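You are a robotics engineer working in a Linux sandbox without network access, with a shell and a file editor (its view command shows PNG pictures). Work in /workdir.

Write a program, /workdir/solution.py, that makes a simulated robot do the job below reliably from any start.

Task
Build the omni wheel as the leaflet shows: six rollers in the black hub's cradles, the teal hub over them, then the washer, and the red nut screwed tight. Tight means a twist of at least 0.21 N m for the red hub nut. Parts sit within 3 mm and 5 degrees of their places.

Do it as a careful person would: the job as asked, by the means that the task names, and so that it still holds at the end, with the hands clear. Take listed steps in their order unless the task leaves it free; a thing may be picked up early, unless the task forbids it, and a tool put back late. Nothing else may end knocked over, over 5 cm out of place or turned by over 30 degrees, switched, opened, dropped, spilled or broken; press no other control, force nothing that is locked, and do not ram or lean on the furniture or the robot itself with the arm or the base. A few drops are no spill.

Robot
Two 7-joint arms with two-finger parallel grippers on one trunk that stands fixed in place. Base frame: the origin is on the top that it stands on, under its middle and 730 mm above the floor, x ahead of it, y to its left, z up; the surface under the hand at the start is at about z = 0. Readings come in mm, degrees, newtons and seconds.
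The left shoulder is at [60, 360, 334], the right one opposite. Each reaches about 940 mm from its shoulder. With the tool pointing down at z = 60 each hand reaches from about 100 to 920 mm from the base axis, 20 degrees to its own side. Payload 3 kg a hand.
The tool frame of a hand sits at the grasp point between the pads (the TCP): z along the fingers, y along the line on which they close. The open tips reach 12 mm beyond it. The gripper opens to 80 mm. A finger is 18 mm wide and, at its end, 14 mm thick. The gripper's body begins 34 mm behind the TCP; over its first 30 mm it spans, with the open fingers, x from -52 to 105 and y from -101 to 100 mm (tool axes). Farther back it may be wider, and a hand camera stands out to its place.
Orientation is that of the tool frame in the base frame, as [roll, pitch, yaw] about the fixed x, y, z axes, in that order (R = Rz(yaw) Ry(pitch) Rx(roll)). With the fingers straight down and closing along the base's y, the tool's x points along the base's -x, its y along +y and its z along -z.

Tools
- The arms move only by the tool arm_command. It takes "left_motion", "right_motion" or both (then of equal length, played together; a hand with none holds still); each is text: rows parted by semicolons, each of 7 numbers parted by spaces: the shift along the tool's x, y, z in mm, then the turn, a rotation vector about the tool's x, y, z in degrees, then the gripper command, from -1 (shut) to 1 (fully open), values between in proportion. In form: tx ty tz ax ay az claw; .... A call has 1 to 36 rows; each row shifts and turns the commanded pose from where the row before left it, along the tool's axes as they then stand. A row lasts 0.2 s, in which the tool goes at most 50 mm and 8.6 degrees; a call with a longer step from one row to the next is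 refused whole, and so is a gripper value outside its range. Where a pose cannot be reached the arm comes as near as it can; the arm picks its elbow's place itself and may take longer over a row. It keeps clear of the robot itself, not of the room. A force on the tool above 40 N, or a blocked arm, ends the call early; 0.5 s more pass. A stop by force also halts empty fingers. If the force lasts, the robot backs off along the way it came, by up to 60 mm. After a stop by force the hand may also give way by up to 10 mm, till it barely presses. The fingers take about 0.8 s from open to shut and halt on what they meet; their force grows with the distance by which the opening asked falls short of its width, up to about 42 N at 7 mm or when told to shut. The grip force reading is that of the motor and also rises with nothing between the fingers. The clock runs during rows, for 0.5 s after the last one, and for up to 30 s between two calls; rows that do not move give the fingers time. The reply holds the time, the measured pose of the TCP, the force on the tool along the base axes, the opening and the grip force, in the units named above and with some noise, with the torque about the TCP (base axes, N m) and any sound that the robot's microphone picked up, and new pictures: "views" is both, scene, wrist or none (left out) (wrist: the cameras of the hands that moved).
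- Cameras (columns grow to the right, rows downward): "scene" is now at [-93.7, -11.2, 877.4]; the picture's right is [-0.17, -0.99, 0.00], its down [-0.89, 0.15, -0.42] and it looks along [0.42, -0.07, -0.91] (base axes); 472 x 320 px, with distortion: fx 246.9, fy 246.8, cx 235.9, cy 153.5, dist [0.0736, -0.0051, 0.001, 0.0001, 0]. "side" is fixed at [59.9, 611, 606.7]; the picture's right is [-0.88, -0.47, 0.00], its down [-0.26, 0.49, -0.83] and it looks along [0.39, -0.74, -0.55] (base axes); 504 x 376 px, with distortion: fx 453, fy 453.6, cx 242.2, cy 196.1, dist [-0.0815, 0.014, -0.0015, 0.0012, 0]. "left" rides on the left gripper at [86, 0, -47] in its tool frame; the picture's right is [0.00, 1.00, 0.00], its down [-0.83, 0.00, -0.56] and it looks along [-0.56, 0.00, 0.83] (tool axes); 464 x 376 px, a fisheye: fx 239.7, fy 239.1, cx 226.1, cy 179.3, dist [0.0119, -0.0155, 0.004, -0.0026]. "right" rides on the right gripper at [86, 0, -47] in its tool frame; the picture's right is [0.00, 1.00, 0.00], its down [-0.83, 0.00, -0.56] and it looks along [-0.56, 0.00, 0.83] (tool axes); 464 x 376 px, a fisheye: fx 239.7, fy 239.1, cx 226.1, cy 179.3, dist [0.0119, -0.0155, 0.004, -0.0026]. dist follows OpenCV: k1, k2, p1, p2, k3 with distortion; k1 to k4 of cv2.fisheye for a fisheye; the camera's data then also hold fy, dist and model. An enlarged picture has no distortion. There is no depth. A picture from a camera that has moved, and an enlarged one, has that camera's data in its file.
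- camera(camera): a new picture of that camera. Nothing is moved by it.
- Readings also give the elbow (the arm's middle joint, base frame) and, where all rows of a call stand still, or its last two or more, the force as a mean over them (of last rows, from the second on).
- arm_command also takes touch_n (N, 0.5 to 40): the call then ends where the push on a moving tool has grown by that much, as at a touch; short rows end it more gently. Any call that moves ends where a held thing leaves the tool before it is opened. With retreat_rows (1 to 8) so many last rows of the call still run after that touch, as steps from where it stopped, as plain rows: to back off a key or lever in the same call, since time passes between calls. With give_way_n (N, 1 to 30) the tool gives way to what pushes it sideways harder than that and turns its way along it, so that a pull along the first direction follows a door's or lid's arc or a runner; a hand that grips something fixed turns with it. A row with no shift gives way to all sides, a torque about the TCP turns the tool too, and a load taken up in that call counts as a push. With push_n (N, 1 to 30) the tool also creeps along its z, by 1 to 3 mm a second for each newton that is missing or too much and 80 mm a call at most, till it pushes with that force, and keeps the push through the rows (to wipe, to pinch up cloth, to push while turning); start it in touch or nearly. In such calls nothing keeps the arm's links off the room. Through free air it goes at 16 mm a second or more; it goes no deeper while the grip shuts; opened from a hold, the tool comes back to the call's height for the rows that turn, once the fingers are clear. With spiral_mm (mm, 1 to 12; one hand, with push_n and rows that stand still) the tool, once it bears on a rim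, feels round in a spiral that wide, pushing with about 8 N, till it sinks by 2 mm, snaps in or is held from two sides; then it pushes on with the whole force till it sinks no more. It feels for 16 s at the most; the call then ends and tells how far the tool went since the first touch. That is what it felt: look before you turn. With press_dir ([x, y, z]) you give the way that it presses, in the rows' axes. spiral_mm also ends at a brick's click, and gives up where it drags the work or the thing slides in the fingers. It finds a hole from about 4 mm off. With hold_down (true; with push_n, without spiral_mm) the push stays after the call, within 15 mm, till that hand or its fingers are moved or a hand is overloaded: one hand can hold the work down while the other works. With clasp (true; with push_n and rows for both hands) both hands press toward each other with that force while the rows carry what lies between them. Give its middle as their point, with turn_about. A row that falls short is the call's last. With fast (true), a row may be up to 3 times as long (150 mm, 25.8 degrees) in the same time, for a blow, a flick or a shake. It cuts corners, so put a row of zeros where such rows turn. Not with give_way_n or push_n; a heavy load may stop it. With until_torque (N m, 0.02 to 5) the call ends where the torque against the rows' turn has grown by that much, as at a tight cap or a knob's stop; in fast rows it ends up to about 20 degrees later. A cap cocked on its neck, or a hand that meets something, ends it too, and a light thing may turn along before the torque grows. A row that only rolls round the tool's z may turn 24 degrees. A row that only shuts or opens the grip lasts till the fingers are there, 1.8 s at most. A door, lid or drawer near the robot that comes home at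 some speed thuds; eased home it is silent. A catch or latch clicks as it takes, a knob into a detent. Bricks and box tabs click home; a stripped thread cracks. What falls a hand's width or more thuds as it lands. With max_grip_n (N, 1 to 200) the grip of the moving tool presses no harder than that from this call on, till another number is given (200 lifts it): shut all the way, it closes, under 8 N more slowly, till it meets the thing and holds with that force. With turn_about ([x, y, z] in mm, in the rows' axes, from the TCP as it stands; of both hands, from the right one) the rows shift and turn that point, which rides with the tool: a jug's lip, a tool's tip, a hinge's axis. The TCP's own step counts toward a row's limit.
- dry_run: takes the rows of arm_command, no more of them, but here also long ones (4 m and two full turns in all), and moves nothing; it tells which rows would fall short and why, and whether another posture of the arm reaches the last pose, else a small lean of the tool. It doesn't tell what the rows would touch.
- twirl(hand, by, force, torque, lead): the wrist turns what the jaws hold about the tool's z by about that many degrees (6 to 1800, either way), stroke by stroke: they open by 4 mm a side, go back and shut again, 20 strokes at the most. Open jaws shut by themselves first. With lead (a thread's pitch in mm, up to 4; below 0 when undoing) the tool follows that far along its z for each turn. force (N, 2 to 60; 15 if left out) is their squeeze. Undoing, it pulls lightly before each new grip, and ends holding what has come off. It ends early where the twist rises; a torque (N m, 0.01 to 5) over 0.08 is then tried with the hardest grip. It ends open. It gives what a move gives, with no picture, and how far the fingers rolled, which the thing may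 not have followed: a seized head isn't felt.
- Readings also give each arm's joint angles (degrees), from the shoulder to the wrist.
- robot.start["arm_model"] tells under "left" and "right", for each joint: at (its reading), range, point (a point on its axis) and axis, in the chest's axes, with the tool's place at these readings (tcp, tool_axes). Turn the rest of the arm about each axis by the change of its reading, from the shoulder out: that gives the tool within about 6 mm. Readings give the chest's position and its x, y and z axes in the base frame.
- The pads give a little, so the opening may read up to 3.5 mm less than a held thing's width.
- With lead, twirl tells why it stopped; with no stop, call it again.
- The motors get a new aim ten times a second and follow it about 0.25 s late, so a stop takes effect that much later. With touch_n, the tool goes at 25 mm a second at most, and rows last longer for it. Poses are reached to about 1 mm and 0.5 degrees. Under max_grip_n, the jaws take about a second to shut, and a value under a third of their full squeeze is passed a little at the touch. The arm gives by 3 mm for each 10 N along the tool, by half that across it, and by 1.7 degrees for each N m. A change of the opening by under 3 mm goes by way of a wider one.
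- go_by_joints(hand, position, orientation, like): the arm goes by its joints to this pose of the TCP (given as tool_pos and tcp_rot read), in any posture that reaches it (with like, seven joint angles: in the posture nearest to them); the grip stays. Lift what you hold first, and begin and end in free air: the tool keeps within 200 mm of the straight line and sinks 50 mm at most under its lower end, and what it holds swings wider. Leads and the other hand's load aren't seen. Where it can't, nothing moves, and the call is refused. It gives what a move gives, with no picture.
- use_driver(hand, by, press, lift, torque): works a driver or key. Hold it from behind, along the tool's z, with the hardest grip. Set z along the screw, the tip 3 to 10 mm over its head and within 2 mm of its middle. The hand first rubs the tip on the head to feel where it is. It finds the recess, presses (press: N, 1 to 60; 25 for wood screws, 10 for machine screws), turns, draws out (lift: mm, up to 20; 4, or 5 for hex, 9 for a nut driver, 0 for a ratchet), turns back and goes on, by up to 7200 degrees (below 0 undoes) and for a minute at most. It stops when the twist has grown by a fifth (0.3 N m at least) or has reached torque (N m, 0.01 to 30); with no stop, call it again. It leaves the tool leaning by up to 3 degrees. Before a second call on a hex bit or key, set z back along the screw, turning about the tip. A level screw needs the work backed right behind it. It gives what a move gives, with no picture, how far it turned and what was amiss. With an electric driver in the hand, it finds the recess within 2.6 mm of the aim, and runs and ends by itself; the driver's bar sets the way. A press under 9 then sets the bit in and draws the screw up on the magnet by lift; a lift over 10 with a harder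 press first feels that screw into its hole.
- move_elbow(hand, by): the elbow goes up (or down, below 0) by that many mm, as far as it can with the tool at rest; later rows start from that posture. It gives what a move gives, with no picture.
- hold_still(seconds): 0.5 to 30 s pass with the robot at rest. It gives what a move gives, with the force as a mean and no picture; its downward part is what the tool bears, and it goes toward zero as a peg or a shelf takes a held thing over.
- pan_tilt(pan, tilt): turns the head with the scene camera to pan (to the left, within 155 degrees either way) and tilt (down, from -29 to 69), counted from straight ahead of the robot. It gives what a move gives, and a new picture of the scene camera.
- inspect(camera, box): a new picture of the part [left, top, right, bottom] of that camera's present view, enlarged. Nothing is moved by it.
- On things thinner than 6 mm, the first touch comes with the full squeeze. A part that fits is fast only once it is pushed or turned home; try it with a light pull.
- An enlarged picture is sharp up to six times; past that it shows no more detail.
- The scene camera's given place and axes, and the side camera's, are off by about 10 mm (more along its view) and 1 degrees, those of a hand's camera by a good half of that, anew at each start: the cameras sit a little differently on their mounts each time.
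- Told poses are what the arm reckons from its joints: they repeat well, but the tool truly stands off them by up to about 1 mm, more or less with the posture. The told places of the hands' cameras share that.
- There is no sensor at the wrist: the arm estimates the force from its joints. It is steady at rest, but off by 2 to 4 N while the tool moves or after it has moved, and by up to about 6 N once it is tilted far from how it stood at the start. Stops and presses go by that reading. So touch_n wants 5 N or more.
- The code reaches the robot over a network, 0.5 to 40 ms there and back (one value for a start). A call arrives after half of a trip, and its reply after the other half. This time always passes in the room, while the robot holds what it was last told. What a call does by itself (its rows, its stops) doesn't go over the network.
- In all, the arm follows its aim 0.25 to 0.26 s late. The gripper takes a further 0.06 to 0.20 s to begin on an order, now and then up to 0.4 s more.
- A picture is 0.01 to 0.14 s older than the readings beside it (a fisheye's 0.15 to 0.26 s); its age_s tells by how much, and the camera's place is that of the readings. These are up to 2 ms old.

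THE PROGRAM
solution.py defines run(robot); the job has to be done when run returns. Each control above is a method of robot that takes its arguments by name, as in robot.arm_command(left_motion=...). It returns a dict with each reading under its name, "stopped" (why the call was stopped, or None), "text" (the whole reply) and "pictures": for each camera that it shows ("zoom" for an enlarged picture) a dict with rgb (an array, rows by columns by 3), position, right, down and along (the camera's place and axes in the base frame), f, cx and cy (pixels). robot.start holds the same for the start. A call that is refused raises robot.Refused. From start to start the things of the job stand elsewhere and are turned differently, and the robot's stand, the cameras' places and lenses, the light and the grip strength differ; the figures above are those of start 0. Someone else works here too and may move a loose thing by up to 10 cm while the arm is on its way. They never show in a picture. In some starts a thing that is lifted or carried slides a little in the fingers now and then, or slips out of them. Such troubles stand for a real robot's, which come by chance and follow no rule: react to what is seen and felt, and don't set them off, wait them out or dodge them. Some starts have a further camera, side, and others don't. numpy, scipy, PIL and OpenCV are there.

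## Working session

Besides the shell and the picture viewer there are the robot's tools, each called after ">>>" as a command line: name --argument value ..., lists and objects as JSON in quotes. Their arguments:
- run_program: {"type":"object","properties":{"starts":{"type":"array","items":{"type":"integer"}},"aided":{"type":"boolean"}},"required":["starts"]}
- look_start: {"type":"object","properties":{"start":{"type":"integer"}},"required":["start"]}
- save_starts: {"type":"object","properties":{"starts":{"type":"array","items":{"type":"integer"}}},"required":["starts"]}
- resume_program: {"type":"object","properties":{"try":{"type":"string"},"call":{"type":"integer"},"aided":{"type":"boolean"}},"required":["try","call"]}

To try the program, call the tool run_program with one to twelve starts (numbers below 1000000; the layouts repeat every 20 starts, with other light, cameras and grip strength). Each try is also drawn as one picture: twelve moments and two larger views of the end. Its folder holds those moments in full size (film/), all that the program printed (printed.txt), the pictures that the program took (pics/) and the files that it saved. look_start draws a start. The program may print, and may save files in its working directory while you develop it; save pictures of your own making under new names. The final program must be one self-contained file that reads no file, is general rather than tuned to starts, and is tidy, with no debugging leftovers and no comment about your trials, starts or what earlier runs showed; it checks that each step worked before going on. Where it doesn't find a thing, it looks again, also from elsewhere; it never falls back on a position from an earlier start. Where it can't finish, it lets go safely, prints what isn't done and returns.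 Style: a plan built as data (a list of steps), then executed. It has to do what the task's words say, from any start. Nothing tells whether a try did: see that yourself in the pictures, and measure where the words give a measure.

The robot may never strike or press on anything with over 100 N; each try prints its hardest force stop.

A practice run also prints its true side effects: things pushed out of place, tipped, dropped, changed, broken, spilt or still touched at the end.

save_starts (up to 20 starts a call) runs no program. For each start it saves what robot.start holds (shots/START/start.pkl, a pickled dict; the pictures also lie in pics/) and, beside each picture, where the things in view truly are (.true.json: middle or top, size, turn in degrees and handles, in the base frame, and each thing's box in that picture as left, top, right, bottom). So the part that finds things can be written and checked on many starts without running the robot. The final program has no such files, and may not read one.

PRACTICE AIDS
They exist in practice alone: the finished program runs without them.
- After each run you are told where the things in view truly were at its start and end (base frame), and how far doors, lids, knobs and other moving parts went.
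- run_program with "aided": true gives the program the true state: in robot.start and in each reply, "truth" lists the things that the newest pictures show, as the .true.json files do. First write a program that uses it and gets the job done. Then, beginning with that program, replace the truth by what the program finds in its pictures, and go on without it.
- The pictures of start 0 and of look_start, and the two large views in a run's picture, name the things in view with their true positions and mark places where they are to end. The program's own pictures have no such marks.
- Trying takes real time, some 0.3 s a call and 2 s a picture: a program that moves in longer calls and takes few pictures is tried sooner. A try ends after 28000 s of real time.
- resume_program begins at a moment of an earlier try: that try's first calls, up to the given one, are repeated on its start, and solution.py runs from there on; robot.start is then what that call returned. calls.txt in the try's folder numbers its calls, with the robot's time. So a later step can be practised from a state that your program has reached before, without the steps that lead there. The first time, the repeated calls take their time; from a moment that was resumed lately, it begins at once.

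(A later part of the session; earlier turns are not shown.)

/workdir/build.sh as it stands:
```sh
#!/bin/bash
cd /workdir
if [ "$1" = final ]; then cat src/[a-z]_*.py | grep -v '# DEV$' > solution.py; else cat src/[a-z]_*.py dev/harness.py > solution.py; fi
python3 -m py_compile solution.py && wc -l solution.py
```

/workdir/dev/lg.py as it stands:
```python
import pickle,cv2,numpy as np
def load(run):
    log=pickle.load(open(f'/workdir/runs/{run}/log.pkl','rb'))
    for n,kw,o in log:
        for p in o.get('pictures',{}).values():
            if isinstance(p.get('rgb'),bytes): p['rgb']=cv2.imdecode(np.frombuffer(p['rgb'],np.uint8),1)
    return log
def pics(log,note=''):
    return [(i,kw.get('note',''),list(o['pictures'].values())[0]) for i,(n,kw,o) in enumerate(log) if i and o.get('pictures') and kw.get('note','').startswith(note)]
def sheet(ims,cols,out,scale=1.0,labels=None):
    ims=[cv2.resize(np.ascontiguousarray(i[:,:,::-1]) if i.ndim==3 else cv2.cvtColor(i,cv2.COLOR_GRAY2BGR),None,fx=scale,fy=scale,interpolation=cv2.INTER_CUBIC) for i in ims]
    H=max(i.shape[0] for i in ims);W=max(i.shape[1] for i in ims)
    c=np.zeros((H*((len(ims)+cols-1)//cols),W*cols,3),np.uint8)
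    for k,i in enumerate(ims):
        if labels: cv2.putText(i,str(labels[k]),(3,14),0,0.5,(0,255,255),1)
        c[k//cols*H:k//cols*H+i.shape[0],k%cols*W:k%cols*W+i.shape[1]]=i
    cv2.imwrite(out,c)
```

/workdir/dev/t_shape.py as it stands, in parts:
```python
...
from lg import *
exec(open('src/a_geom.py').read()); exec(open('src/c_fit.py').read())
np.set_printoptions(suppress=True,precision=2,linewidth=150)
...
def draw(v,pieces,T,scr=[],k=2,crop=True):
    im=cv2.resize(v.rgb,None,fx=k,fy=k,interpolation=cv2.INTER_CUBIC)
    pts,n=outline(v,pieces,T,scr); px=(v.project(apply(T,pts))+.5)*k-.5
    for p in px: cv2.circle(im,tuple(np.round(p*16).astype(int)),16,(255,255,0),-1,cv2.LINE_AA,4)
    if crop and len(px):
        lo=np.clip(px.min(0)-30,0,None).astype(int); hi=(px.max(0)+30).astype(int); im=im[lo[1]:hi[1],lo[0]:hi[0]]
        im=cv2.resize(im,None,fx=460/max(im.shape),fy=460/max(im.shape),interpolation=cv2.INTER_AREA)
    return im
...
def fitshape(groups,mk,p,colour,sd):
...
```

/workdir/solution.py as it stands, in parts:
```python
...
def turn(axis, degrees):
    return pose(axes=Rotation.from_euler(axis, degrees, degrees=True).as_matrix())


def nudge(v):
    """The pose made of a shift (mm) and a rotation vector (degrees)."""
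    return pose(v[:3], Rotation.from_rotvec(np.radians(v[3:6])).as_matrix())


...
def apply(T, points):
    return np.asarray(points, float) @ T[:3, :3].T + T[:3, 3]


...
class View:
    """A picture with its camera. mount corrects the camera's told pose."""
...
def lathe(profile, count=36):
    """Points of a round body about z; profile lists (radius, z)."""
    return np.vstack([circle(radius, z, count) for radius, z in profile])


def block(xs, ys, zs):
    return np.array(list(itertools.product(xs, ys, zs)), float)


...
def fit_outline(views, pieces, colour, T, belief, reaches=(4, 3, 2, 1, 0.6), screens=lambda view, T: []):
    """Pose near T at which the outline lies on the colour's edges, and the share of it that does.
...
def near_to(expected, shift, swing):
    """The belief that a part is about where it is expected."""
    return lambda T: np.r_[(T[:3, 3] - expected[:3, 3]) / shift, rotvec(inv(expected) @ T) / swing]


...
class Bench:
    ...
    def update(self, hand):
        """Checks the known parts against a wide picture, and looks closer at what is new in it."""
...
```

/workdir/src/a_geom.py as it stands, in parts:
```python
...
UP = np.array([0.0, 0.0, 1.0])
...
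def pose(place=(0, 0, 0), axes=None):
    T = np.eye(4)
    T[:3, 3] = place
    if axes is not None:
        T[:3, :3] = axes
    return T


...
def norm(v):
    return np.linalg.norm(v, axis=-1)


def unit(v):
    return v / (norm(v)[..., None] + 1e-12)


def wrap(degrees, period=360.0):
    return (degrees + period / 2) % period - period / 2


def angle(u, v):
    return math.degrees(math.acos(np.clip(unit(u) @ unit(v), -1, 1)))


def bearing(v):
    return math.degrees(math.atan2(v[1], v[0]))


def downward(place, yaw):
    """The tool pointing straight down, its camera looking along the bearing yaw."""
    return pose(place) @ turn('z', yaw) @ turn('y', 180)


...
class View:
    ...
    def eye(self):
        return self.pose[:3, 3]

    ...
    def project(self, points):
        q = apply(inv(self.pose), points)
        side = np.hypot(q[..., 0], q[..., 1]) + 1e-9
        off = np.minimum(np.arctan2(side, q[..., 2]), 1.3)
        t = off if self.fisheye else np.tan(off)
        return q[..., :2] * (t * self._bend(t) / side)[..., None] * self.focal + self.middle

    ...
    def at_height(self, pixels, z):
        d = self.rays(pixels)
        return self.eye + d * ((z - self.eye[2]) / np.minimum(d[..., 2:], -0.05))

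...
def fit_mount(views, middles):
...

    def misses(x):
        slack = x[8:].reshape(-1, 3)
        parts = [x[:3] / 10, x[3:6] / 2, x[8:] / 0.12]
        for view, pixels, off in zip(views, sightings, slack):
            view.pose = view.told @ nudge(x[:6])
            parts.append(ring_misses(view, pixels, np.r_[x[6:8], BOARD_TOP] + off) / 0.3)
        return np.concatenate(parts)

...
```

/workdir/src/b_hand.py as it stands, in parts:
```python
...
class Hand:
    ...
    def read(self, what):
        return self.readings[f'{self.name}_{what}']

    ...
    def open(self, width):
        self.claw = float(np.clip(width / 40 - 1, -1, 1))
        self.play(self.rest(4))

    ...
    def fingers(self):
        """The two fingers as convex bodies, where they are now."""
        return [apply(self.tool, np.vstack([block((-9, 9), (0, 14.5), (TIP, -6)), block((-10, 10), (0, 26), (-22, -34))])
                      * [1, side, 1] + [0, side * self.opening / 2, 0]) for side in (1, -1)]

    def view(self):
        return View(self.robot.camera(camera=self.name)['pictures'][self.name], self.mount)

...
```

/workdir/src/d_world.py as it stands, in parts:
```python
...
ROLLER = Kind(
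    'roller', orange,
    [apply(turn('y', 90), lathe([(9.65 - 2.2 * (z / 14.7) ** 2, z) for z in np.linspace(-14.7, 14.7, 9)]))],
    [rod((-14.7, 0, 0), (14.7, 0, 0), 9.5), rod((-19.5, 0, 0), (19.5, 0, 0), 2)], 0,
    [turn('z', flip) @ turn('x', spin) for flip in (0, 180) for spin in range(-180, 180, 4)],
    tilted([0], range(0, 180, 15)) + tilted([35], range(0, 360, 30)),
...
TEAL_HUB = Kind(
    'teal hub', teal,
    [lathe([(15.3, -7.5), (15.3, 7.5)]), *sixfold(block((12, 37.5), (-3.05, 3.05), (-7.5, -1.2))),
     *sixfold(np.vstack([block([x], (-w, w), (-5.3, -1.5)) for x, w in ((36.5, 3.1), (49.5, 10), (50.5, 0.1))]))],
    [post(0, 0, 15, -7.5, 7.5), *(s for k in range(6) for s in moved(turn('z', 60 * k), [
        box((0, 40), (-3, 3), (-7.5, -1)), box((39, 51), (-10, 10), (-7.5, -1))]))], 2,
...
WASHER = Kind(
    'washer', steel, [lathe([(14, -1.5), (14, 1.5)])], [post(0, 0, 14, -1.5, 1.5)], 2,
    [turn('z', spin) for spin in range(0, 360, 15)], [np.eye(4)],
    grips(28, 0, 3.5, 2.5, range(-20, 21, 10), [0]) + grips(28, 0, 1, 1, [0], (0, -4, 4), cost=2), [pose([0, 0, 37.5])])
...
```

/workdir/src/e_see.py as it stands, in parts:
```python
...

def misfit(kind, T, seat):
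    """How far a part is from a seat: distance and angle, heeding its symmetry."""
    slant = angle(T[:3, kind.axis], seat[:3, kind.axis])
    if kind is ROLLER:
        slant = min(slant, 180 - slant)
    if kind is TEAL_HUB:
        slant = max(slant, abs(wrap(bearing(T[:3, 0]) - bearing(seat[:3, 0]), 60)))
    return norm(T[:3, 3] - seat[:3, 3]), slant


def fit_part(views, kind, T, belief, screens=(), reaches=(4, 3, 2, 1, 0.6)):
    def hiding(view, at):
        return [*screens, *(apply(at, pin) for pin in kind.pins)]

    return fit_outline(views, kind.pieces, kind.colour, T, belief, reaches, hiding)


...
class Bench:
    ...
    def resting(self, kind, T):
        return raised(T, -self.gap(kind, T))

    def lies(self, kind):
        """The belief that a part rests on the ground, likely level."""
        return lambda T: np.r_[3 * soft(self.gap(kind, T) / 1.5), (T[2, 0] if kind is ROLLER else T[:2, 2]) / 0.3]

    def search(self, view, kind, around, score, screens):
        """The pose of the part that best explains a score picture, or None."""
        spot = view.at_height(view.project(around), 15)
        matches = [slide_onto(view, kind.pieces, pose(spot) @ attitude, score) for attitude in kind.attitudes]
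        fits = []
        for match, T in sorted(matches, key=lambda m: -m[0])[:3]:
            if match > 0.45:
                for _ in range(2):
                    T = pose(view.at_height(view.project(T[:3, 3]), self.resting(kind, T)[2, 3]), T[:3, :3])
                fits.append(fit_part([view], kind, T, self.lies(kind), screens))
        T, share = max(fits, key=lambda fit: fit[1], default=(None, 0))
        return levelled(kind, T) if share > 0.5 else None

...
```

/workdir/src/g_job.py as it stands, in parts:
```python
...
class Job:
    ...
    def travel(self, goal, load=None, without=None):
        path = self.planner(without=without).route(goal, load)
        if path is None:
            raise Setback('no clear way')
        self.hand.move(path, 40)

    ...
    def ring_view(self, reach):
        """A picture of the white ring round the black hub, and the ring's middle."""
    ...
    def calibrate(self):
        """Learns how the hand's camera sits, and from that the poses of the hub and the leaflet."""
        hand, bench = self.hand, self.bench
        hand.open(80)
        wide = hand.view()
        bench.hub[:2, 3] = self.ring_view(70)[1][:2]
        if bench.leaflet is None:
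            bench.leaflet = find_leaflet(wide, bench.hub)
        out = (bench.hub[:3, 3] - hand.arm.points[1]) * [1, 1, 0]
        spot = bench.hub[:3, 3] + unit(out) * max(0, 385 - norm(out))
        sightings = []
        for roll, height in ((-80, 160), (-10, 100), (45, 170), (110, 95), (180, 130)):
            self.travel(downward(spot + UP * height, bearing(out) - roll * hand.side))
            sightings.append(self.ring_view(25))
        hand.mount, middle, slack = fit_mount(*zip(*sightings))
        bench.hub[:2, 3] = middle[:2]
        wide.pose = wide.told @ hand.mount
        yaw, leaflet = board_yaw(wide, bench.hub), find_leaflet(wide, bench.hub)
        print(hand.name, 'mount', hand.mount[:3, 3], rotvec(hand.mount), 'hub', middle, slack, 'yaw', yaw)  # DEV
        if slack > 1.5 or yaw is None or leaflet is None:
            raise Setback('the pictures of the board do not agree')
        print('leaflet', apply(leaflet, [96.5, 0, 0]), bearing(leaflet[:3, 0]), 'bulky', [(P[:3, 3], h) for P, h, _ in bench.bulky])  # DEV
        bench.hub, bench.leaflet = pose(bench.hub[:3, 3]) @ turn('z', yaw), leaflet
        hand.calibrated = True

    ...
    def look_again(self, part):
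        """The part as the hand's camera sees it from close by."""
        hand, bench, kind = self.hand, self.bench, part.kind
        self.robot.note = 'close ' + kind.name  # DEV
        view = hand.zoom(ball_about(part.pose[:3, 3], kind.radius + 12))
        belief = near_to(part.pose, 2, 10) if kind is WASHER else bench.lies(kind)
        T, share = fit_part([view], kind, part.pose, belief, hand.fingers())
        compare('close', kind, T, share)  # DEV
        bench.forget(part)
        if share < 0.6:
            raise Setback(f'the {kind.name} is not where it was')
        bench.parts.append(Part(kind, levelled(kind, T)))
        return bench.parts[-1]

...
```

View /workdir/pics/m1.png

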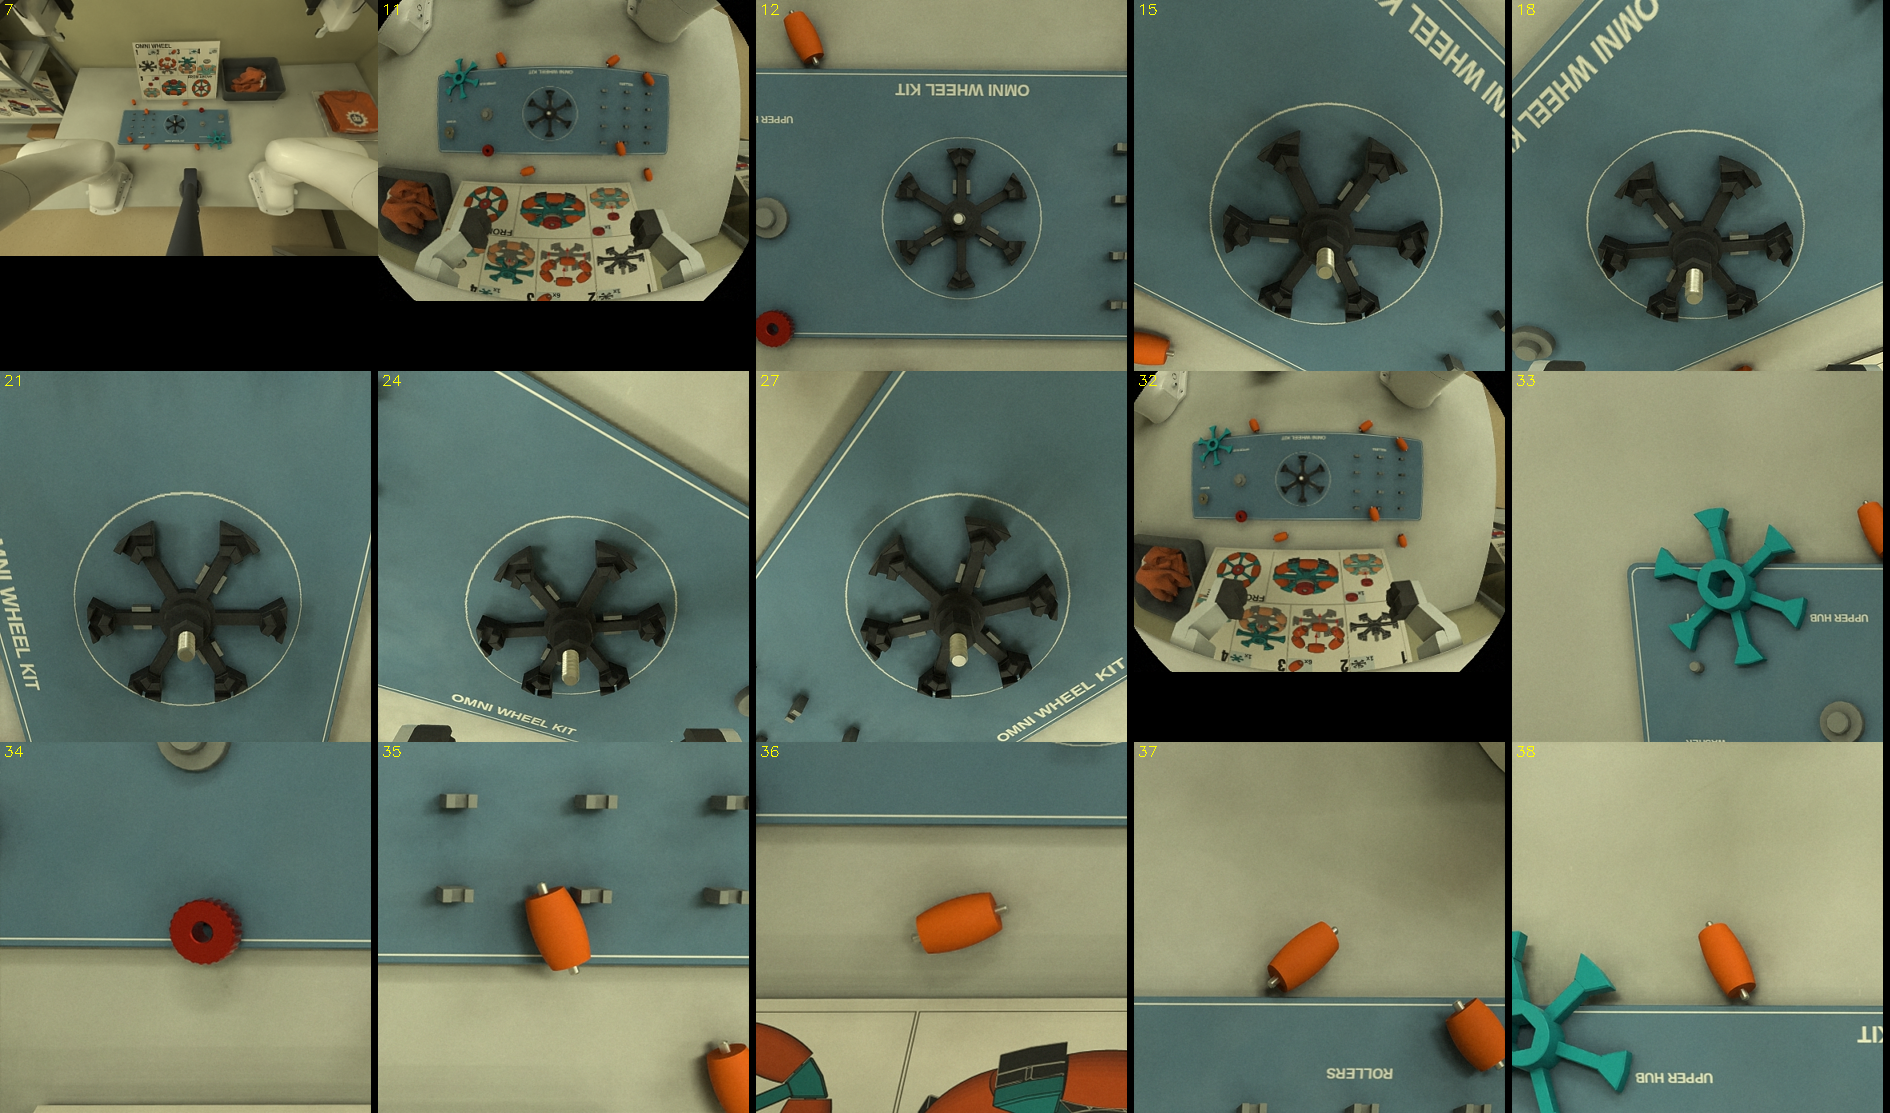

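```bash
cd /workdir; python3 - <<'E'
def rep(f,a,b):
    s=open(f).read(); assert a in s,(f,a); open(f,'w').write(s.replace(a,b))
rep('src/e_see.py','''        for match, T in sorted(matches, key=lambda m: -m[0])[:3]:
            if match > 0.45:
                for _ in range(2):
                    T = pose(view.at_height(view.project(T[:3, 3]), self.resting(kind, T)[2, 3]), T[:3, :3])
                fits.append(fit_part([view], kind, T, self.lies(kind), screens))
        T, share = max(fits, key=lambda fit: fit[1], default=(None, 0))
''','''        for level in (True, False):
            for match, T in sorted((m for m in matches if (slant(kind, m[1]) < 1) == level), key=lambda m: -m[0])[:2]:
                if match > 0.45:
                    for _ in range(2):
                        T = pose(view.at_height(view.project(T[:3, 3]), self.resting(kind, T)[2, 3]), T[:3, :3])
                    fits.append(fit_part([view], kind, T, self.lies(kind), screens))
        T, share = max(fits, key=lambda fit: fit[1] - slant(kind, fit[0]) / 250, default=(None, 0))
''')
rep('src/e_see.py','''def misfit(kind, T, seat):
    """How far a part is from a seat: distance and angle, heeding its symmetry."""
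    slant = angle(T[:3, kind.axis], seat[:3, kind.axis])
    if kind is ROLLER:
        slant = min(slant, 180 - slant)
    if kind is TEAL_HUB:
        slant = max(slant, abs(wrap(bearing(T[:3, 0]) - bearing(seat[:3, 0]), 60)))
    return norm(T[:3, 3] - seat[:3, 3]), slant
''','''def slant(kind, T):
    """How far a part is from lying flat, in degrees."""
    return abs(angle(T[:3, kind.axis], UP) - (90 if kind is ROLLER else 0))


def misfit(kind, T, seat):
    """How far a part is from a seat: distance and angle, heeding its symmetry."""
    askew = angle(T[:3, kind.axis], seat[:3, kind.axis])
    if kind is ROLLER:
        askew = min(askew, 180 - askew)
    if kind is TEAL_HUB:
        askew = max(askew, abs(wrap(bearing(T[:3, 0]) - bearing(seat[:3, 0]), 60)))
    return norm(T[:3, 3] - seat[:3, 3]), askew
''')
rep('src/a_geom.py','''        parts = [x[:3] / 10, x[3:6] / 2, x[8:] / 0.12]''','''        parts = [x[:3] / 10, x[3:6] / 2, (slack / sway).ravel()]''')
rep('src/a_geom.py','''
    def misses(x):
        slack''','''    sway = np.array([[view.eye[2] / 1500] for view in views])

    def misses(x):
        slack''')
rep('src/g_job.py','''        bench.hub[:2, 3] = self.ring_view(70)[1][:2]
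''','''        sightings = [self.ring_view(70)]
        bench.hub[:2, 3] = sightings[0][1][:2]
''')
rep('src/g_job.py','''        sightings = []
        for roll, height in ((-80, 160), (-10, 100), (45, 170), (110, 95), (180, 130)):
            self.travel(downward(spot + UP * height, bearing(out) - roll * hand.side))
''','''        for roll, height, further in ((-90, 150, 80), (-45, 90, 0), (0, 170, 0), (90, 150, 80), (170, 95, 0)):
            self.travel(downward(spot + UP * height + further * unit(out), bearing(out) - roll * hand.side))
''')
rep('src/g_job.py','''        T, share = fit_part([view], kind, part.pose, belief, hand.fingers())
        compare''','''        T, share = fit_part([view], kind, part.pose, belief, hand.fingers())
        if share < 0.85 and kind is not WASHER:
            found = bench.search(view, kind, part.pose[:3, 3], kind.colour(view.rgb), hand.fingers())
            if found is not None:
                T, share = max((T, share), fit_part([view], kind, found, belief, hand.fingers(), (1, 0.6)), key=lambda fit: fit[1])
        compare''')
E
./build.sh
```

```text
1449 solution.py
```

>>> run_program --starts '[19]' --aided true

```text
start 19: the program ran to its end; ended at 371 s after 214 calls; force stops 0; side effects: none; picture: runs/011_start19/film.png
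truly, at the start (base frame, mm): orange roller middle [459.0, 30.0, 10.0], turned 108.0 degrees; orange roller middle [203.0, 221.0, 10.0], turned -51.0 degrees; orange roller middle [240.0, 305.0, 18.0], turned -139.0 degrees; orange roller middle [200.0, -34.0, 10.0], turned 25.0 degrees; orange roller middle [469.0, 320.0, 10.0], turned -156.0 degrees; orange roller middle [403.0, 239.0, 18.0], turned -157.0 degrees; teal upper hub middle [238.0, -136.0, 16.0], turned 161.0 degrees; steel hub washer middle [368.0, -165.0, 19.0], turned -90.0 degrees; red hub nut middle [411.0, -62.0, 15.0], turned -116.0 degrees; leaflet middle [587.0, 64.0, 133.0], turned -89.0 degrees; orange club t-shirt middle [586.0, -350.0, 39.0], its own corners (two of the hem, then the upper outer ends) [[667.0, -354.0, 6.0], [591.0, -372.0, 5.0], [570.0, -251.0, 5.0], [647.0, -423.0, 7.0]], the middle of its top edge [494.0, -297.0, 6.0], 17% lying open; gray shirt tote middle [595.0, -340.0, 43.0], turned 90.0 degrees; black lower hub middle [328.0, 80.0, 31.0], turned -90.0 degrees; omni wheel kit board middle [320.0, 80.0, 12.0], turned -90.0 degrees
truly, at the end (base frame, mm): orange roller middle [459.0, 30.0, 10.0], turned 108.0 degrees; orange roller middle [364.0, 101.0, 24.0], turned -59.0 degrees; orange roller middle [291.0, 101.0, 24.0], turned -119.0 degrees; orange roller middle [328.0, 38.0, 24.0], turned 1.0 degrees; orange roller middle [364.0, 58.0, 25.0], turned -120.0 degrees; orange roller middle [325.0, 122.0, 24.0], turned -179.0 degrees; teal upper hub middle [238.0, -136.0, 16.0], turned 161.0 degrees; steel hub washer middle [368.0, -165.0, 19.0], turned -90.0 degrees; red hub nut middle [411.0, -62.0, 15.0], turned -116.0 degrees; leaflet middle [587.0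, 64.0, 133.0], turned -89.0 degrees; black lower hub middle [328.0, 80.0, 31.0], turned -89.0 degrees; omni wheel kit board middle [320.0, 80.0, 12.0], turned -90.0 degrees
-60.0 tilt 71 z [36.0, 61.0] in hand [0.39 0.34 9.08] axis [-56.6   0.2  -8.8]
   [175] arm_command stopped: stopped in row 7 (right hand): the force on the tool changed by as much as was asked; the commanded pose now lies on the row's line, as far along as the tool got
   lowered [ 0.49 -0.05  7.21] [-0.9, 0.4, 1.3] stopped in row 7 (right hand): the force on the tool changed by as much as was asked; the commanded pose now lies on the row's line, as far along as the tool got lean [15.43] [ 34.4  38.5  23.1 112.  -22.3  49.5 -48.6]
   [178] seated roller [365.8  98.7  27.3] yaw 121.1 tilt 17.4 share 0.92 | err [ 1.8 -2.3  3.3] true yaw -59.0 tilt 75 z [7.0, 41.0]
   misfit (np.float64(6.857566704740863), 17.449305900421614) [37.92 19.16 27.28] 42.486922891733506
[183] survey t=317 cpu=77: 8 parts, 4 seated
plan right roller [403.44 238.32  18.03] cost 3.5 lean [5.22] grip 3.0 29
   [187] close roller [405.3 239.6  20.5] yaw 22.5 tilt 4.3 share 1.00 | err [2.3 0.6 2.5] true yaw -157.0 tilt 4 z [7.0, 29.0]
   gripped 17.8 16.7 posture [  35.    55.    29.5   89.6  -40.2   43.  -119.4]
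   [196] held roller [402.8 238.7  59.3] yaw 22.2 tilt 5.3 share 1.00 | err [1.8 0.7 1.3] true yaw -158.0 tilt 5 z [46.0, 69.0] in hand [-7.59 -0.33  8.94] axis [57.3  0.4 -1.1]
   ring [-0.43  0.54  0.07]
   [200] held roller [327.  120.6  50.7] yaw -0.0 tilt 1.8 share 0.89 | err [ 4.  -0.4  1.7] true yaw -180.0 tilt 4 z [38.0, 60.0] in hand [-9.58 -0.27  8.9 ] axis [57.2  0.5 -2.9]
   [206] arm_command stopped: stopped in row 7 (right hand): the force on the tool changed by as much as was asked; the commanded pose now lies on the row's line, as far along as the tool got
   lowered [0.84 0.5  5.35] [0.3, 0.7, 0.6] stopped in row 7 (right hand): the force on the tool changed by as much as was asked; the commanded pose now lies on the row's line, as far along as the tool got lean [6.64] [ 28.2  38.9  30.9 117.5 -32.5  39.3 -98.4]
   [209] seated roller [327.7 121.9  27.3] yaw 0.7 tilt -23.2 share 0.79 | err [ 2.7 -0.1  3.3] true yaw -179.0 tilt 25 z [7.0, 42.0]
   misfit (np.float64(6.365255292005178), 23.226173525710614) [ 0.15 41.69 27.33] 41.694641465124356
[214] survey t=371 cpu=87: 8 parts, 5 seated
Traceback (most recent call last):
  File "solution.py", line 1419, in run
    _run(t)
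    ~~~~^^^
  File "solution.py", line 1392, in run
    job.fit_in(kind)
    ~~~~~~~~~~^^^^^^
  File "solution.py", line 1366, in fit_in
    raise Setback('no way')
<run_path>.Setback: no way
```

```bash
cd /workdir; cut -c1-230 runs/011_start19/printed.txt | sed 's/stopped in row \([0-9]*\).*got/touch row \1/'; ls runs/011_start19/film
```

```text
left mount [-1.48 -2.48  0.86] [ 0.23 -0.15 -0.62] hub [328.56  79.65   8.  ] 1.0424482502237613 yaw -0.14546181641708086
leaflet [589.49  63.66   0.  ] 1.001220301389157 bulky [(array([ 581.5, -343. ,   47.5]), array([127.5, 190. ,  47.5]))]
   seen teal hub [ 237.5 -136.7   15.9] yaw 11.3 tilt 0.5 | err [-0.5 -0.7 -0.1] true yaw 161.0 tilt 0 z [8.0, 23.0]
   seen nut [411.  -62.5  15.7] yaw -8.7 tilt 9.8 | err [-0.  -0.5  0.7] true yaw -116.0 tilt 0 z [8.0, 21.0]
   seen roller [403.4 238.3  18. ] yaw 22.1 tilt 5.2 | err [ 0.4 -0.7  0. ] true yaw -157.0 tilt 4 z [7.0, 29.0]
   seen roller [468.5 318.5  10. ] yaw -157.8 tilt -7.6 | err [-0.5 -1.5 -0. ] true yaw -156.0 tilt 4 z [-1.0, 21.0]
   seen roller [458.5  29.3  10. ] yaw -71.7 tilt 3.3 | err [-0.5 -0.7  0. ] true yaw 108.0 tilt 4 z [-1.0, 21.0]
   seen roller [202.3 220.9  10.2] yaw 128.7 tilt 4.9 | err [-0.7 -0.1  0.2] true yaw -51.0 tilt 90 z [-1.0, 21.0]
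   seen roller [240.  305.   17.9] yaw 39.9 tilt -2.8 | err [ 0.   0.  -0.1] true yaw -139.0 tilt 4 z [7.0, 29.0]
   seen roller [199.3 -34.3  10.1] yaw 25.1 tilt -5.4 | err [-0.7 -0.3  0.1] true yaw 25.0 tilt 4 z [-1.0, 21.0]
[38] survey t=47 cpu=7: 8 parts, 0 seated
plan left roller [199.34 -34.25  10.11] cost 2.2 lean [6.72] grip 1.0 29
   [42] close roller [198.4 -35.2  12.1] yaw 25.0 tilt -3.6 share 1.00 | err [-1.6 -1.2  2.1] true yaw 25.0 tilt 4 z [-1.0, 21.0]
   gripped 18.1 16.4 posture [ 54.6  22.9  13.2 147.6  -5.5  13.8  96.9]
   [51] held roller [201.7 -36.7  51.6] yaw 25.2 tilt -3.9 share 1.00 | err [-2.3 -1.7  2.6] true yaw 25.0 tilt 4 z [38.0, 60.0] in hand [-2.48 -0.28  8.47] axis [-57.3   0.5   0.2]
   ring [ 0.15 -0.05 -0.28]
   [55] held roller [327.4  38.7  50.9] yaw 0.0 tilt -0.2 share 0.87 | err [-2.6 -1.3  1.9] true yaw 0.0 tilt 7 z [38.0, 60.0] in hand [-2.48 -0.2   8.76] axis [-57.3   0.4   0.4]
   [59] arm_command stopped: touch row 5
   lowered [-0.37 -0.09  9.29] [0.0, -0.2, -0.6] touch row 5 lean [12.09] [ 44.2 
   [62] seated roller [325.4  37.2  27. ] yaw 0.2 tilt 16.6 share 0.90 | err [-1.6 -0.8  3. ] true yaw 0.0 tilt 22 z [7.0, 41.0]
   misfit (np.float64(7.006013713382461), 16.627491660082605) [ -3.25 -42.43  27.04] 42.55619667427334
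[67] survey t=104 cpu=25: 8 parts, 1 seated
plan left roller [468.54 318.5    9.98] cost 4.1 lean [11.05] grip 0.0 29
   [71] close roller [472.4 320.8  13.1] yaw -155.9 tilt -4.2 share 1.00 | err [3.4 0.8 3.1] true yaw -156.0 tilt 4 z [-1.0, 21.0]
   gripped 18.3 16.2 posture [ -22.9   25.9   16.   153.4  -32.2   -6.9 -133. ]
   [80] held roller [467.1 327.3  50.9] yaw -155.9 tilt -4.5 share 1.00 | err [4.1 1.3 2.9] true yaw -156.0 tilt 4 z [37.0, 59.0] in hand [0.51 0.26 9.34] axis [-57.3  -0.1   0.1]
   ring [-0.18  0.17  0.48]
   [84] held roller [363.9  57.7  51.8] yaw -120.3 tilt 1.1 share 0.88 | err [1.9 1.7 1.8] true yaw -120.0 tilt 25 z [37.0, 63.0] in hand [-0.47  0.37  9.25] axis [-57.3  -0.1  -0.8]
   [90] arm_command stopped: touch row 6
   lowered [0.58 0.02 8.34] [-0.3, 1.9, 0.9] touch row 6 lean [9.83] [ 20.5  21.9
   [93] seated roller [366.4  59.1  28.7] yaw -121.0 tilt 18.4 share 0.92 | err [3.4 2.1 3.7] true yaw -121.0 tilt 36 z [6.0, 44.0]
   misfit (np.float64(8.009815770376045), 18.39523049950652) [ 37.87 -20.61  28.65] 43.11627016097047
[98] survey t=163 cpu=41: 8 parts, 2 seated
plan right roller [240.02 305.04  17.88] cost 2.4 lean [13.41] grip 1.0 29
right mount [ 5.21 -1.75  3.58] [-0.07  0.17  0.78] hub [327.37  79.29   8.  ] 0.5601199973539402 yaw -0.19701080429469764
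leaflet [587.27  61.83   0.  ] 1.1350998232030691 bulky [(array([ 581.5, -343. ,   47.5]), array([127.5, 190. ,  47.5]))]
   [129] close roller [242.3 306.6  19.5] yaw 40.8 tilt -4.2 share 1.00 | err [2.3 1.6 1.5] true yaw -139.0 tilt 4 z [7.0, 29.0]
   gripped 18.1 16.1 posture [  44.    63.8   39.1   77.5  -28.4   60.9 -136.3]
   [135] held roller [251.1 311.1  56.3] yaw 40.8 tilt -4.0 share 0.98 | err [2.1 2.1 0.3] true yaw -139.0 tilt 4 z [45.0, 67.0] in hand [ 0.76 -0.41 10.78] axis [ 56.4   0.1 -10.2]
   ring [-0.17  0.77  0.2 ]
   [139] held roller [291.7  99.8  50.2] yaw 59.7 tilt -0.1 share 0.98 | err [0.7 2.8 1.2] true yaw -120.0 tilt 10 z [38.0, 60.0] in hand [ 0.55 -0.25 10.65] axis [56.4  0.  -9.9]
   [145] arm_command stopped: touch row 8
   lowered [0.22 0.86 6.69] [-1.0, 0.1, 1.5] touch row 8 lean [12.99] [  26.1   
   [148] seated roller [292.5 104.2  27.1] yaw 60.4 tilt -16.1 share 0.90 | err [0.5 3.2 3.1] true yaw -120.0 tilt 22 z [7.0, 41.0]
   misfit (np.float64(7.053995117104952), 16.065322718192203) [-34.76  24.01  27.07] 42.24964945810235
[154] survey t=265 cpu=63: 8 parts, 3 seated
plan right roller [202.3  220.88  10.17] cost 2.8 lean [9.44] grip 1.0 29
   [158] close roller [203.4 219.   11.8] yaw 129.2 tilt 4.6 share 1.00 | err [ 0.4 -2.   1.8] true yaw -51.0 tilt 90 z [-1.0, 21.0]
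   gripped 18.4 16.4 posture [ 57.6  40.2  18.6 113.9 -43.4  31.  -18.1]
   [165] held roller [197.3 217.5  50.6] yaw 129.0 tilt 3.0 share 1.00 | err [ 1.3 -3.5  1.6] true yaw -51.0 tilt 91 z [38.0, 60.0] in hand [0.79 0.24 8.95] axis [-56.7   0.1  -8.4]
   ring [ 0.64 -0.36  0.27]
   [169] held roller [362.5 101.   50.4] yaw 119.8 tilt 0.4 share 0.98 | err [ 1.5 -3.   1.4] true yaw -60.0 tilt 71 z [36.0, 61.0] in hand [0.39 0.34 9.08] axis [-56.6   0.2  -8.8]
   [175] arm_command stopped: touch row 7
   lowered [ 0.49 -0.05  7.21] [-0.9, 0.4, 1.3] touch row 7 lean [15.43] [ 34.4 
   [178] seated roller [365.8  98.7  27.3] yaw 121.1 tilt 17.4 share 0.92 | err [ 1.8 -2.3  3.3] true yaw -59.0 tilt 75 z [7.0, 41.0]
   misfit (np.float64(6.857566704740863), 17.449305900421614) [37.92 19.16 27.28] 42.486922891733506
[183] survey t=317 cpu=77: 8 parts, 4 seated
plan right roller [403.44 238.32  18.03] cost 3.5 lean [5.22] grip 3.0 29
   [187] close roller [405.3 239.6  20.5] yaw 22.5 tilt 4.3 share 1.00 | err [2.3 0.6 2.5] true yaw -157.0 tilt 4 z [7.0, 29.0]
   gripped 17.8 16.7 posture [  35.    55.    29.5   89.6  -40.2   43.  -119.4]
   [196] held roller [402.8 238.7  59.3] yaw 22.2 tilt 5.3 share 1.00 | err [1.8 0.7 1.3] true yaw -158.0 tilt 5 z [46.0, 69.0] in hand [-7.59 -0.33  8.94] axis [57.3  0.4 -1.1]
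   ring [-0.43  0.54  0.07]
   [200] held roller [327.  120.6  50.7] yaw -0.0 tilt 1.8 share 0.89 | err [ 4.  -0.4  1.7] true yaw -180.0 tilt 4 z [38.0, 60.0] in hand [-9.58 -0.27  8.9 ] axis [57.2  0.5 -2.9]
   [206] arm_command stopped: touch row 7
   lowered [0.84 0.5  5.35] [0.3, 0.7, 0.6] touch row 7 lean [6.64] [ 28.2  38.9
   [209] seated roller [327.7 121.9  27.3] yaw 0.7 tilt -23.2 share 0.79 | err [ 2.7 -0.1  3.3] true yaw -179.0 tilt 25 z [7.0, 42.0]
   misfit (np.float64(6.365255292005178), 23.226173525710614) [ 0.15 41.69 27.33] 41.694641465124356
[214] survey t=371 cpu=87: 8 parts, 5 seated
Traceback (most recent call last):
  File "solution.py", line 1419, in run
    _run(t)
    ~~~~^^^
  File "solution.py", line 1392, in run
    job.fit_in(kind)
    ~~~~~~~~~~^^^^^^
  File "solution.py", line 1366, in fit_in
    raise Setback('no way')
<run_path>.Setback: no way
00_0s.png
01_13s.png
02_32s.png
03_69s.png
04_85s.png
05_102s.png
06_146s.png
07_185s.png
08_219s.png
09_262s.png
10_315s.png
11_371s.png
```

```bash
cd /workdir; python3 - <<'E'
import sys; sys.path.insert(0,'dev')
from lg import *
log=load('011_start19'); P=[x for x in pics(log) if x[0]>38]
print([i for i,_,_ in P])
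sheet([p['rgb'] for i,n,p in P][:24],6,'pics/m1.png',0.68,[f'{i} {n}' for i,n,p in P])
E
```

```text
[42, 51, 54, 55, 62, 67, 71, 80, 83, 84, 93, 98, 104, 105, 108, 111, 114, 117, 120, 129, 135, 138, 139, 148, 154, 158, 165, 168, 169, 178, 183, 187, 196, 199, 200, 209, 214]
```

View /workdir/pics/m1.png

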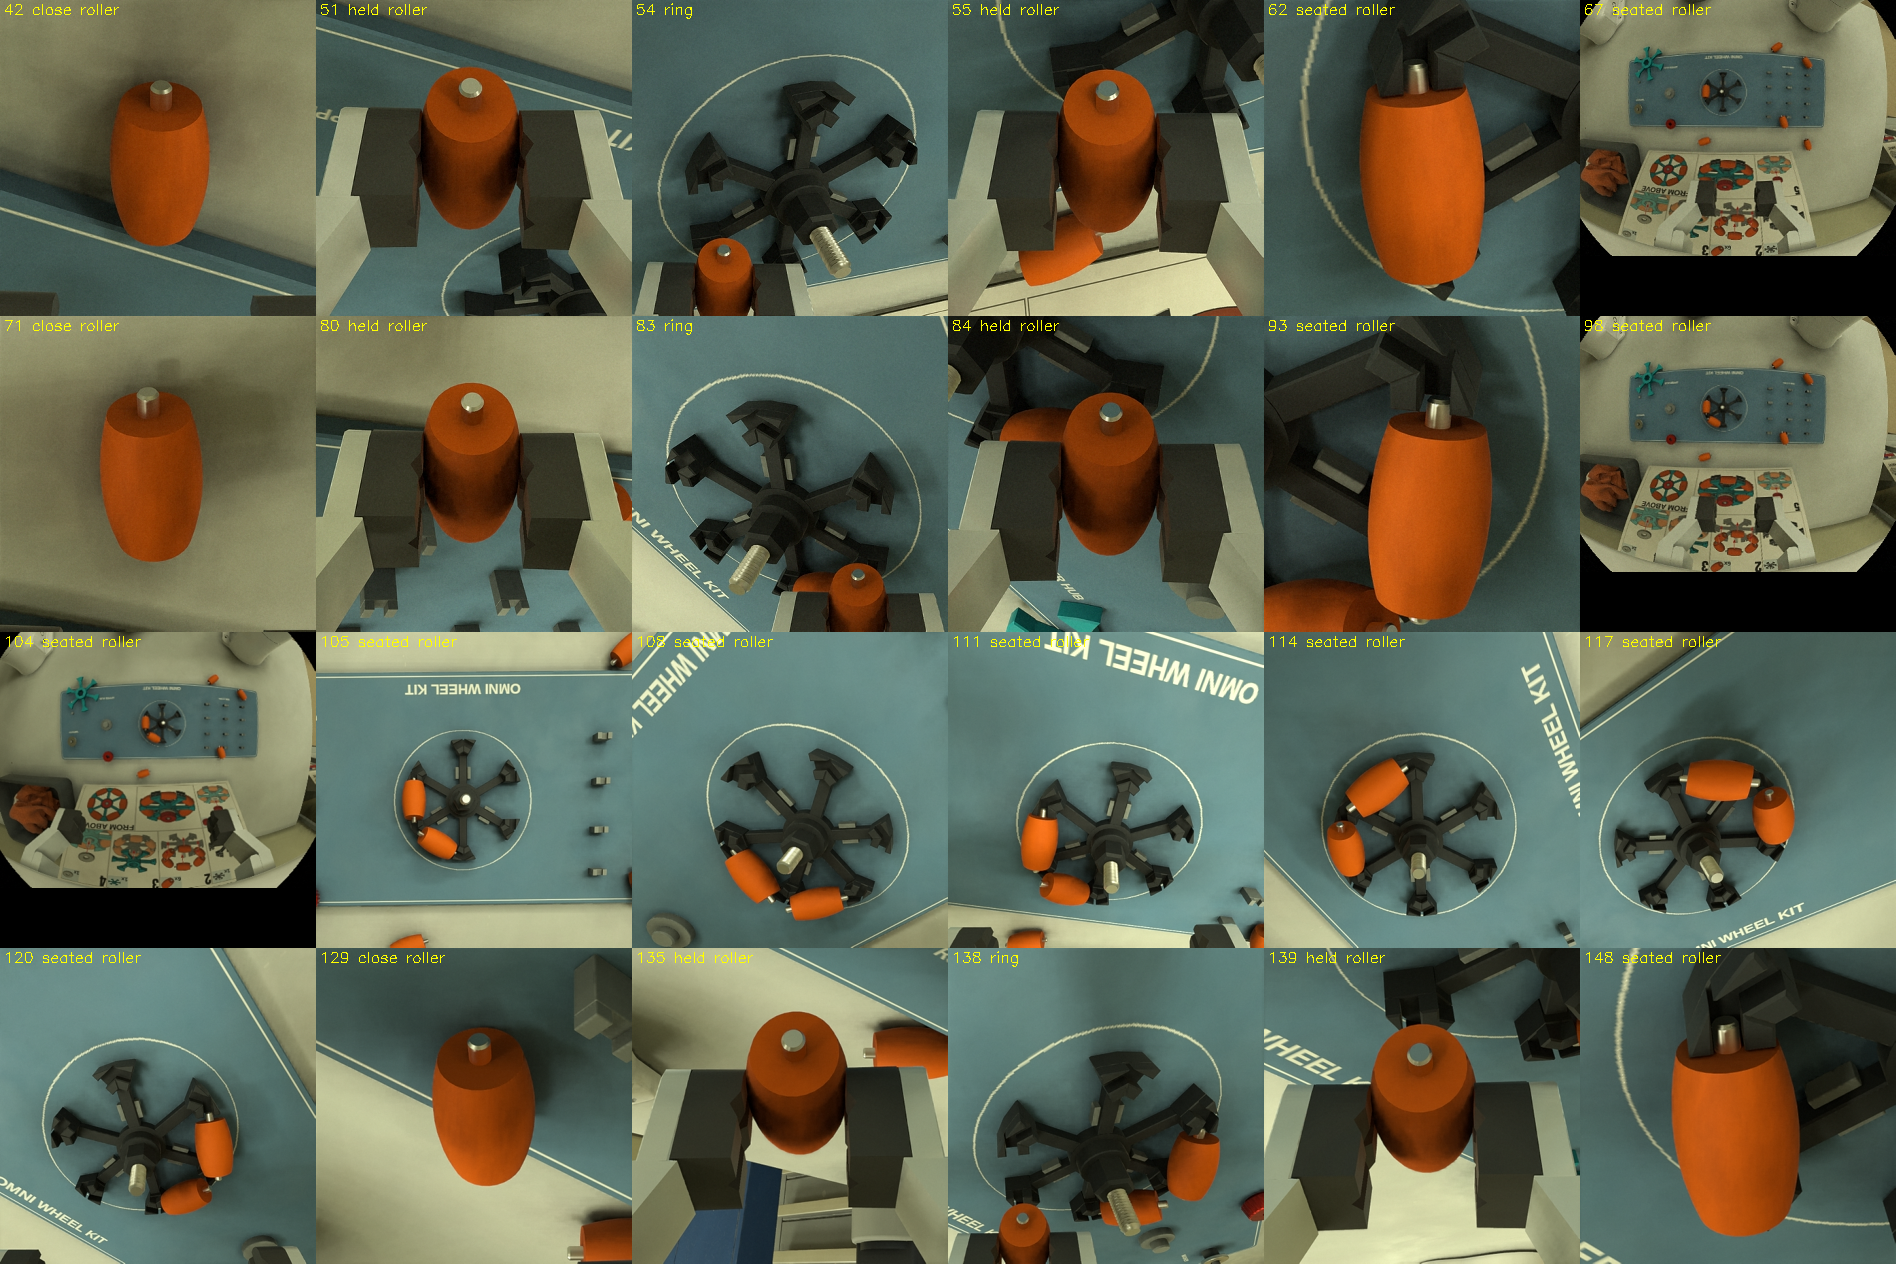

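```bash
cd /workdir; cat > dev/t_dims.py <<'E'
import sys,time,re; sys.path.insert(0,'dev'); sys.path.insert(0,'.')
from lg import *
import solution as S
from solution import *
log=load('011_start19')
M={'left':nudge([-1.48,-2.48,.86,.23,-.15,-.62]),'right':nudge([5.21,-1.75,3.58,-.07,.17,.78])}
def state(i):
    d={}
    for n,kw,o in log[:i+1]: d.update(o)
    return d
def fingers(d,arm):
    T=pose(d[arm+'_tool_pos'],Rotation.from_euler('xyz',d[arm+'_tcp_rot'],degrees=True).as_matrix())
    return T,[apply(T,np.vstack([block((-9,9),(0,14.5),(12,-6)),block((-10,10),(0,26),(-22,-34))])*[1,s,1]+[0,s*d[arm+'_opening']/2,0]) for s in (1,-1)]
rows=[]
for l in open('runs/011_start19/printed.txt'):
    m=re.match(r'\s+\[(\d+)\] (close|held|seated) roller \[(.*?)\] yaw (\S+) tilt (\S+) .*err \[(.*?)\]',l)
    if m:
        i=int(m[1]); p=np.array(m[3].split(),float); arm=log[i][1]['camera']
        rows.append((i,m[2],arm,View(log[i][2]['pictures']['zoom'],M[arm]),pose(p)@turn('z',float(m[4]))@turn('y',-float(m[5])),p-np.array(m[6].split(),float),*fingers(state(i),arm)))
def shape(p): 
    r,re_,h=p; return [apply(turn('y',90),lathe([(r-(r-re_)*(z/h)**2,z) for z in np.linspace(-h,h,11)]))]
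for p in [(9.65,7.45,14.7),(9.86,7.67,14.92),(10,7.7,15),(10,7.8,15.2)]:
    print(p); E=[]
    for i,tag,arm,v,T,tr,tool,F in rows:
        T2,sh=fit_outline([v],shape(p),orange,T,near_to(T,5,10),(2,1,.6,.4),lambda v,at:F+[apply(at,q) for q in ROLLER.pins])
        d=unit(tr-v.eye); e=T2[:3,3]-tr; E.append((tag,e@d,sh))
    for t in ('close','held','seated'): print('  ',t,np.array([e for g,e,s in E if g==t]),np.mean([e for g,e,s in E if g==t]).round(2),np.mean([s for g,e,s in E if g==t]).round(2))
# free shape with range tied to the truth
from t_shape import fitshape,draw
G=[([v],T,(lambda tr:lambda T:(T[:3,3]-tr)/0.05)(tr)) for i,tag,arm,v,T,tr,tool,F in rows if tag=='close']
G=[([v],T,(lambda tr,v:lambda T:np.r_[(norm(T[:3,3]-v.eye)-norm(tr-v.eye))/0.02])(tr,v)) for i,tag,arm,v,T,tr,tool,F in rows if tag=='close']
p,Ts=fitshape(G,shape,[9.9,7.7,15],orange,1)
sheet([draw(g[0][0],shape(p),T,k=3) for g,T in zip(G,Ts)],3,'pics/m1.png',1.3)
E
python3 dev/t_dims.py
```

```text
(9.65, 7.45, 14.7)
   close [-3.68 -4.91 -3.85 -3.49 -4.18] -4.02 1.0
   held [-3.72 -3.1  -5.03 -2.97 -2.83 -2.79 -3.85 -3.32 -2.27 -4.01] -3.39 0.97
   seated [-3.64 -5.21 -4.64 -4.52 -4.24] -4.45 0.87
(9.86, 7.67, 14.92)
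   close [-0.88 -2.19 -1.13 -0.87 -1.44] -1.3 1.0
   held [-1.21 -0.71 -2.52 -0.61 -0.57 -0.54 -1.39 -1.04  0.21 -1.68] -1.01 0.96
   seated [-0.91 -2.45 -1.88 -1.86 -1.3 ] -1.68 0.88
(10, 7.7, 15)
   close [ 0.75 -0.72  0.48  0.52  0.19] 0.24 1.0
   held [-0.05  0.4  -1.54  0.83  0.6   0.71 -0.46  0.07  1.5  -0.28] 0.18 0.96
   seated [ 0.39 -1.39 -0.35 -0.96  0.09] -0.44 0.88
(10, 7.8, 15.2)
   close [ 0.94 -0.38  0.69  1.05  0.42] 0.54 1.0
   held [ 0.33  0.82 -0.86  1.06  1.02  1.04  0.21  0.79  1.79 -0.19] 0.6 0.96
   seated [ 1.2  -0.29  0.07  0.28  0.58] 0.37 0.88
[ 9.96  7.76 14.99] 0.017121955048322247
[ 9.96  7.77 14.98] 0.017580670946824774
[ 9.96  7.76 14.98] 0.01743071046139735
    [199.92 -34.29   9.83] [ 0.09 -0.04  1.  ] 0.97
    [470.28 319.44   9.44] [-0.06  0.03  1.  ] 0.96
    [240.15 305.12  17.71] [0.04 0.06 1.  ] 1.0
    [202.68 220.53   9.76] [ 0.   -0.08  1.  ] 0.96
    [403.17 238.87  17.89] [-0.09  0.04  1.  ] 0.98
[ 9.96  7.76 14.98] 0.017869864054286155
```

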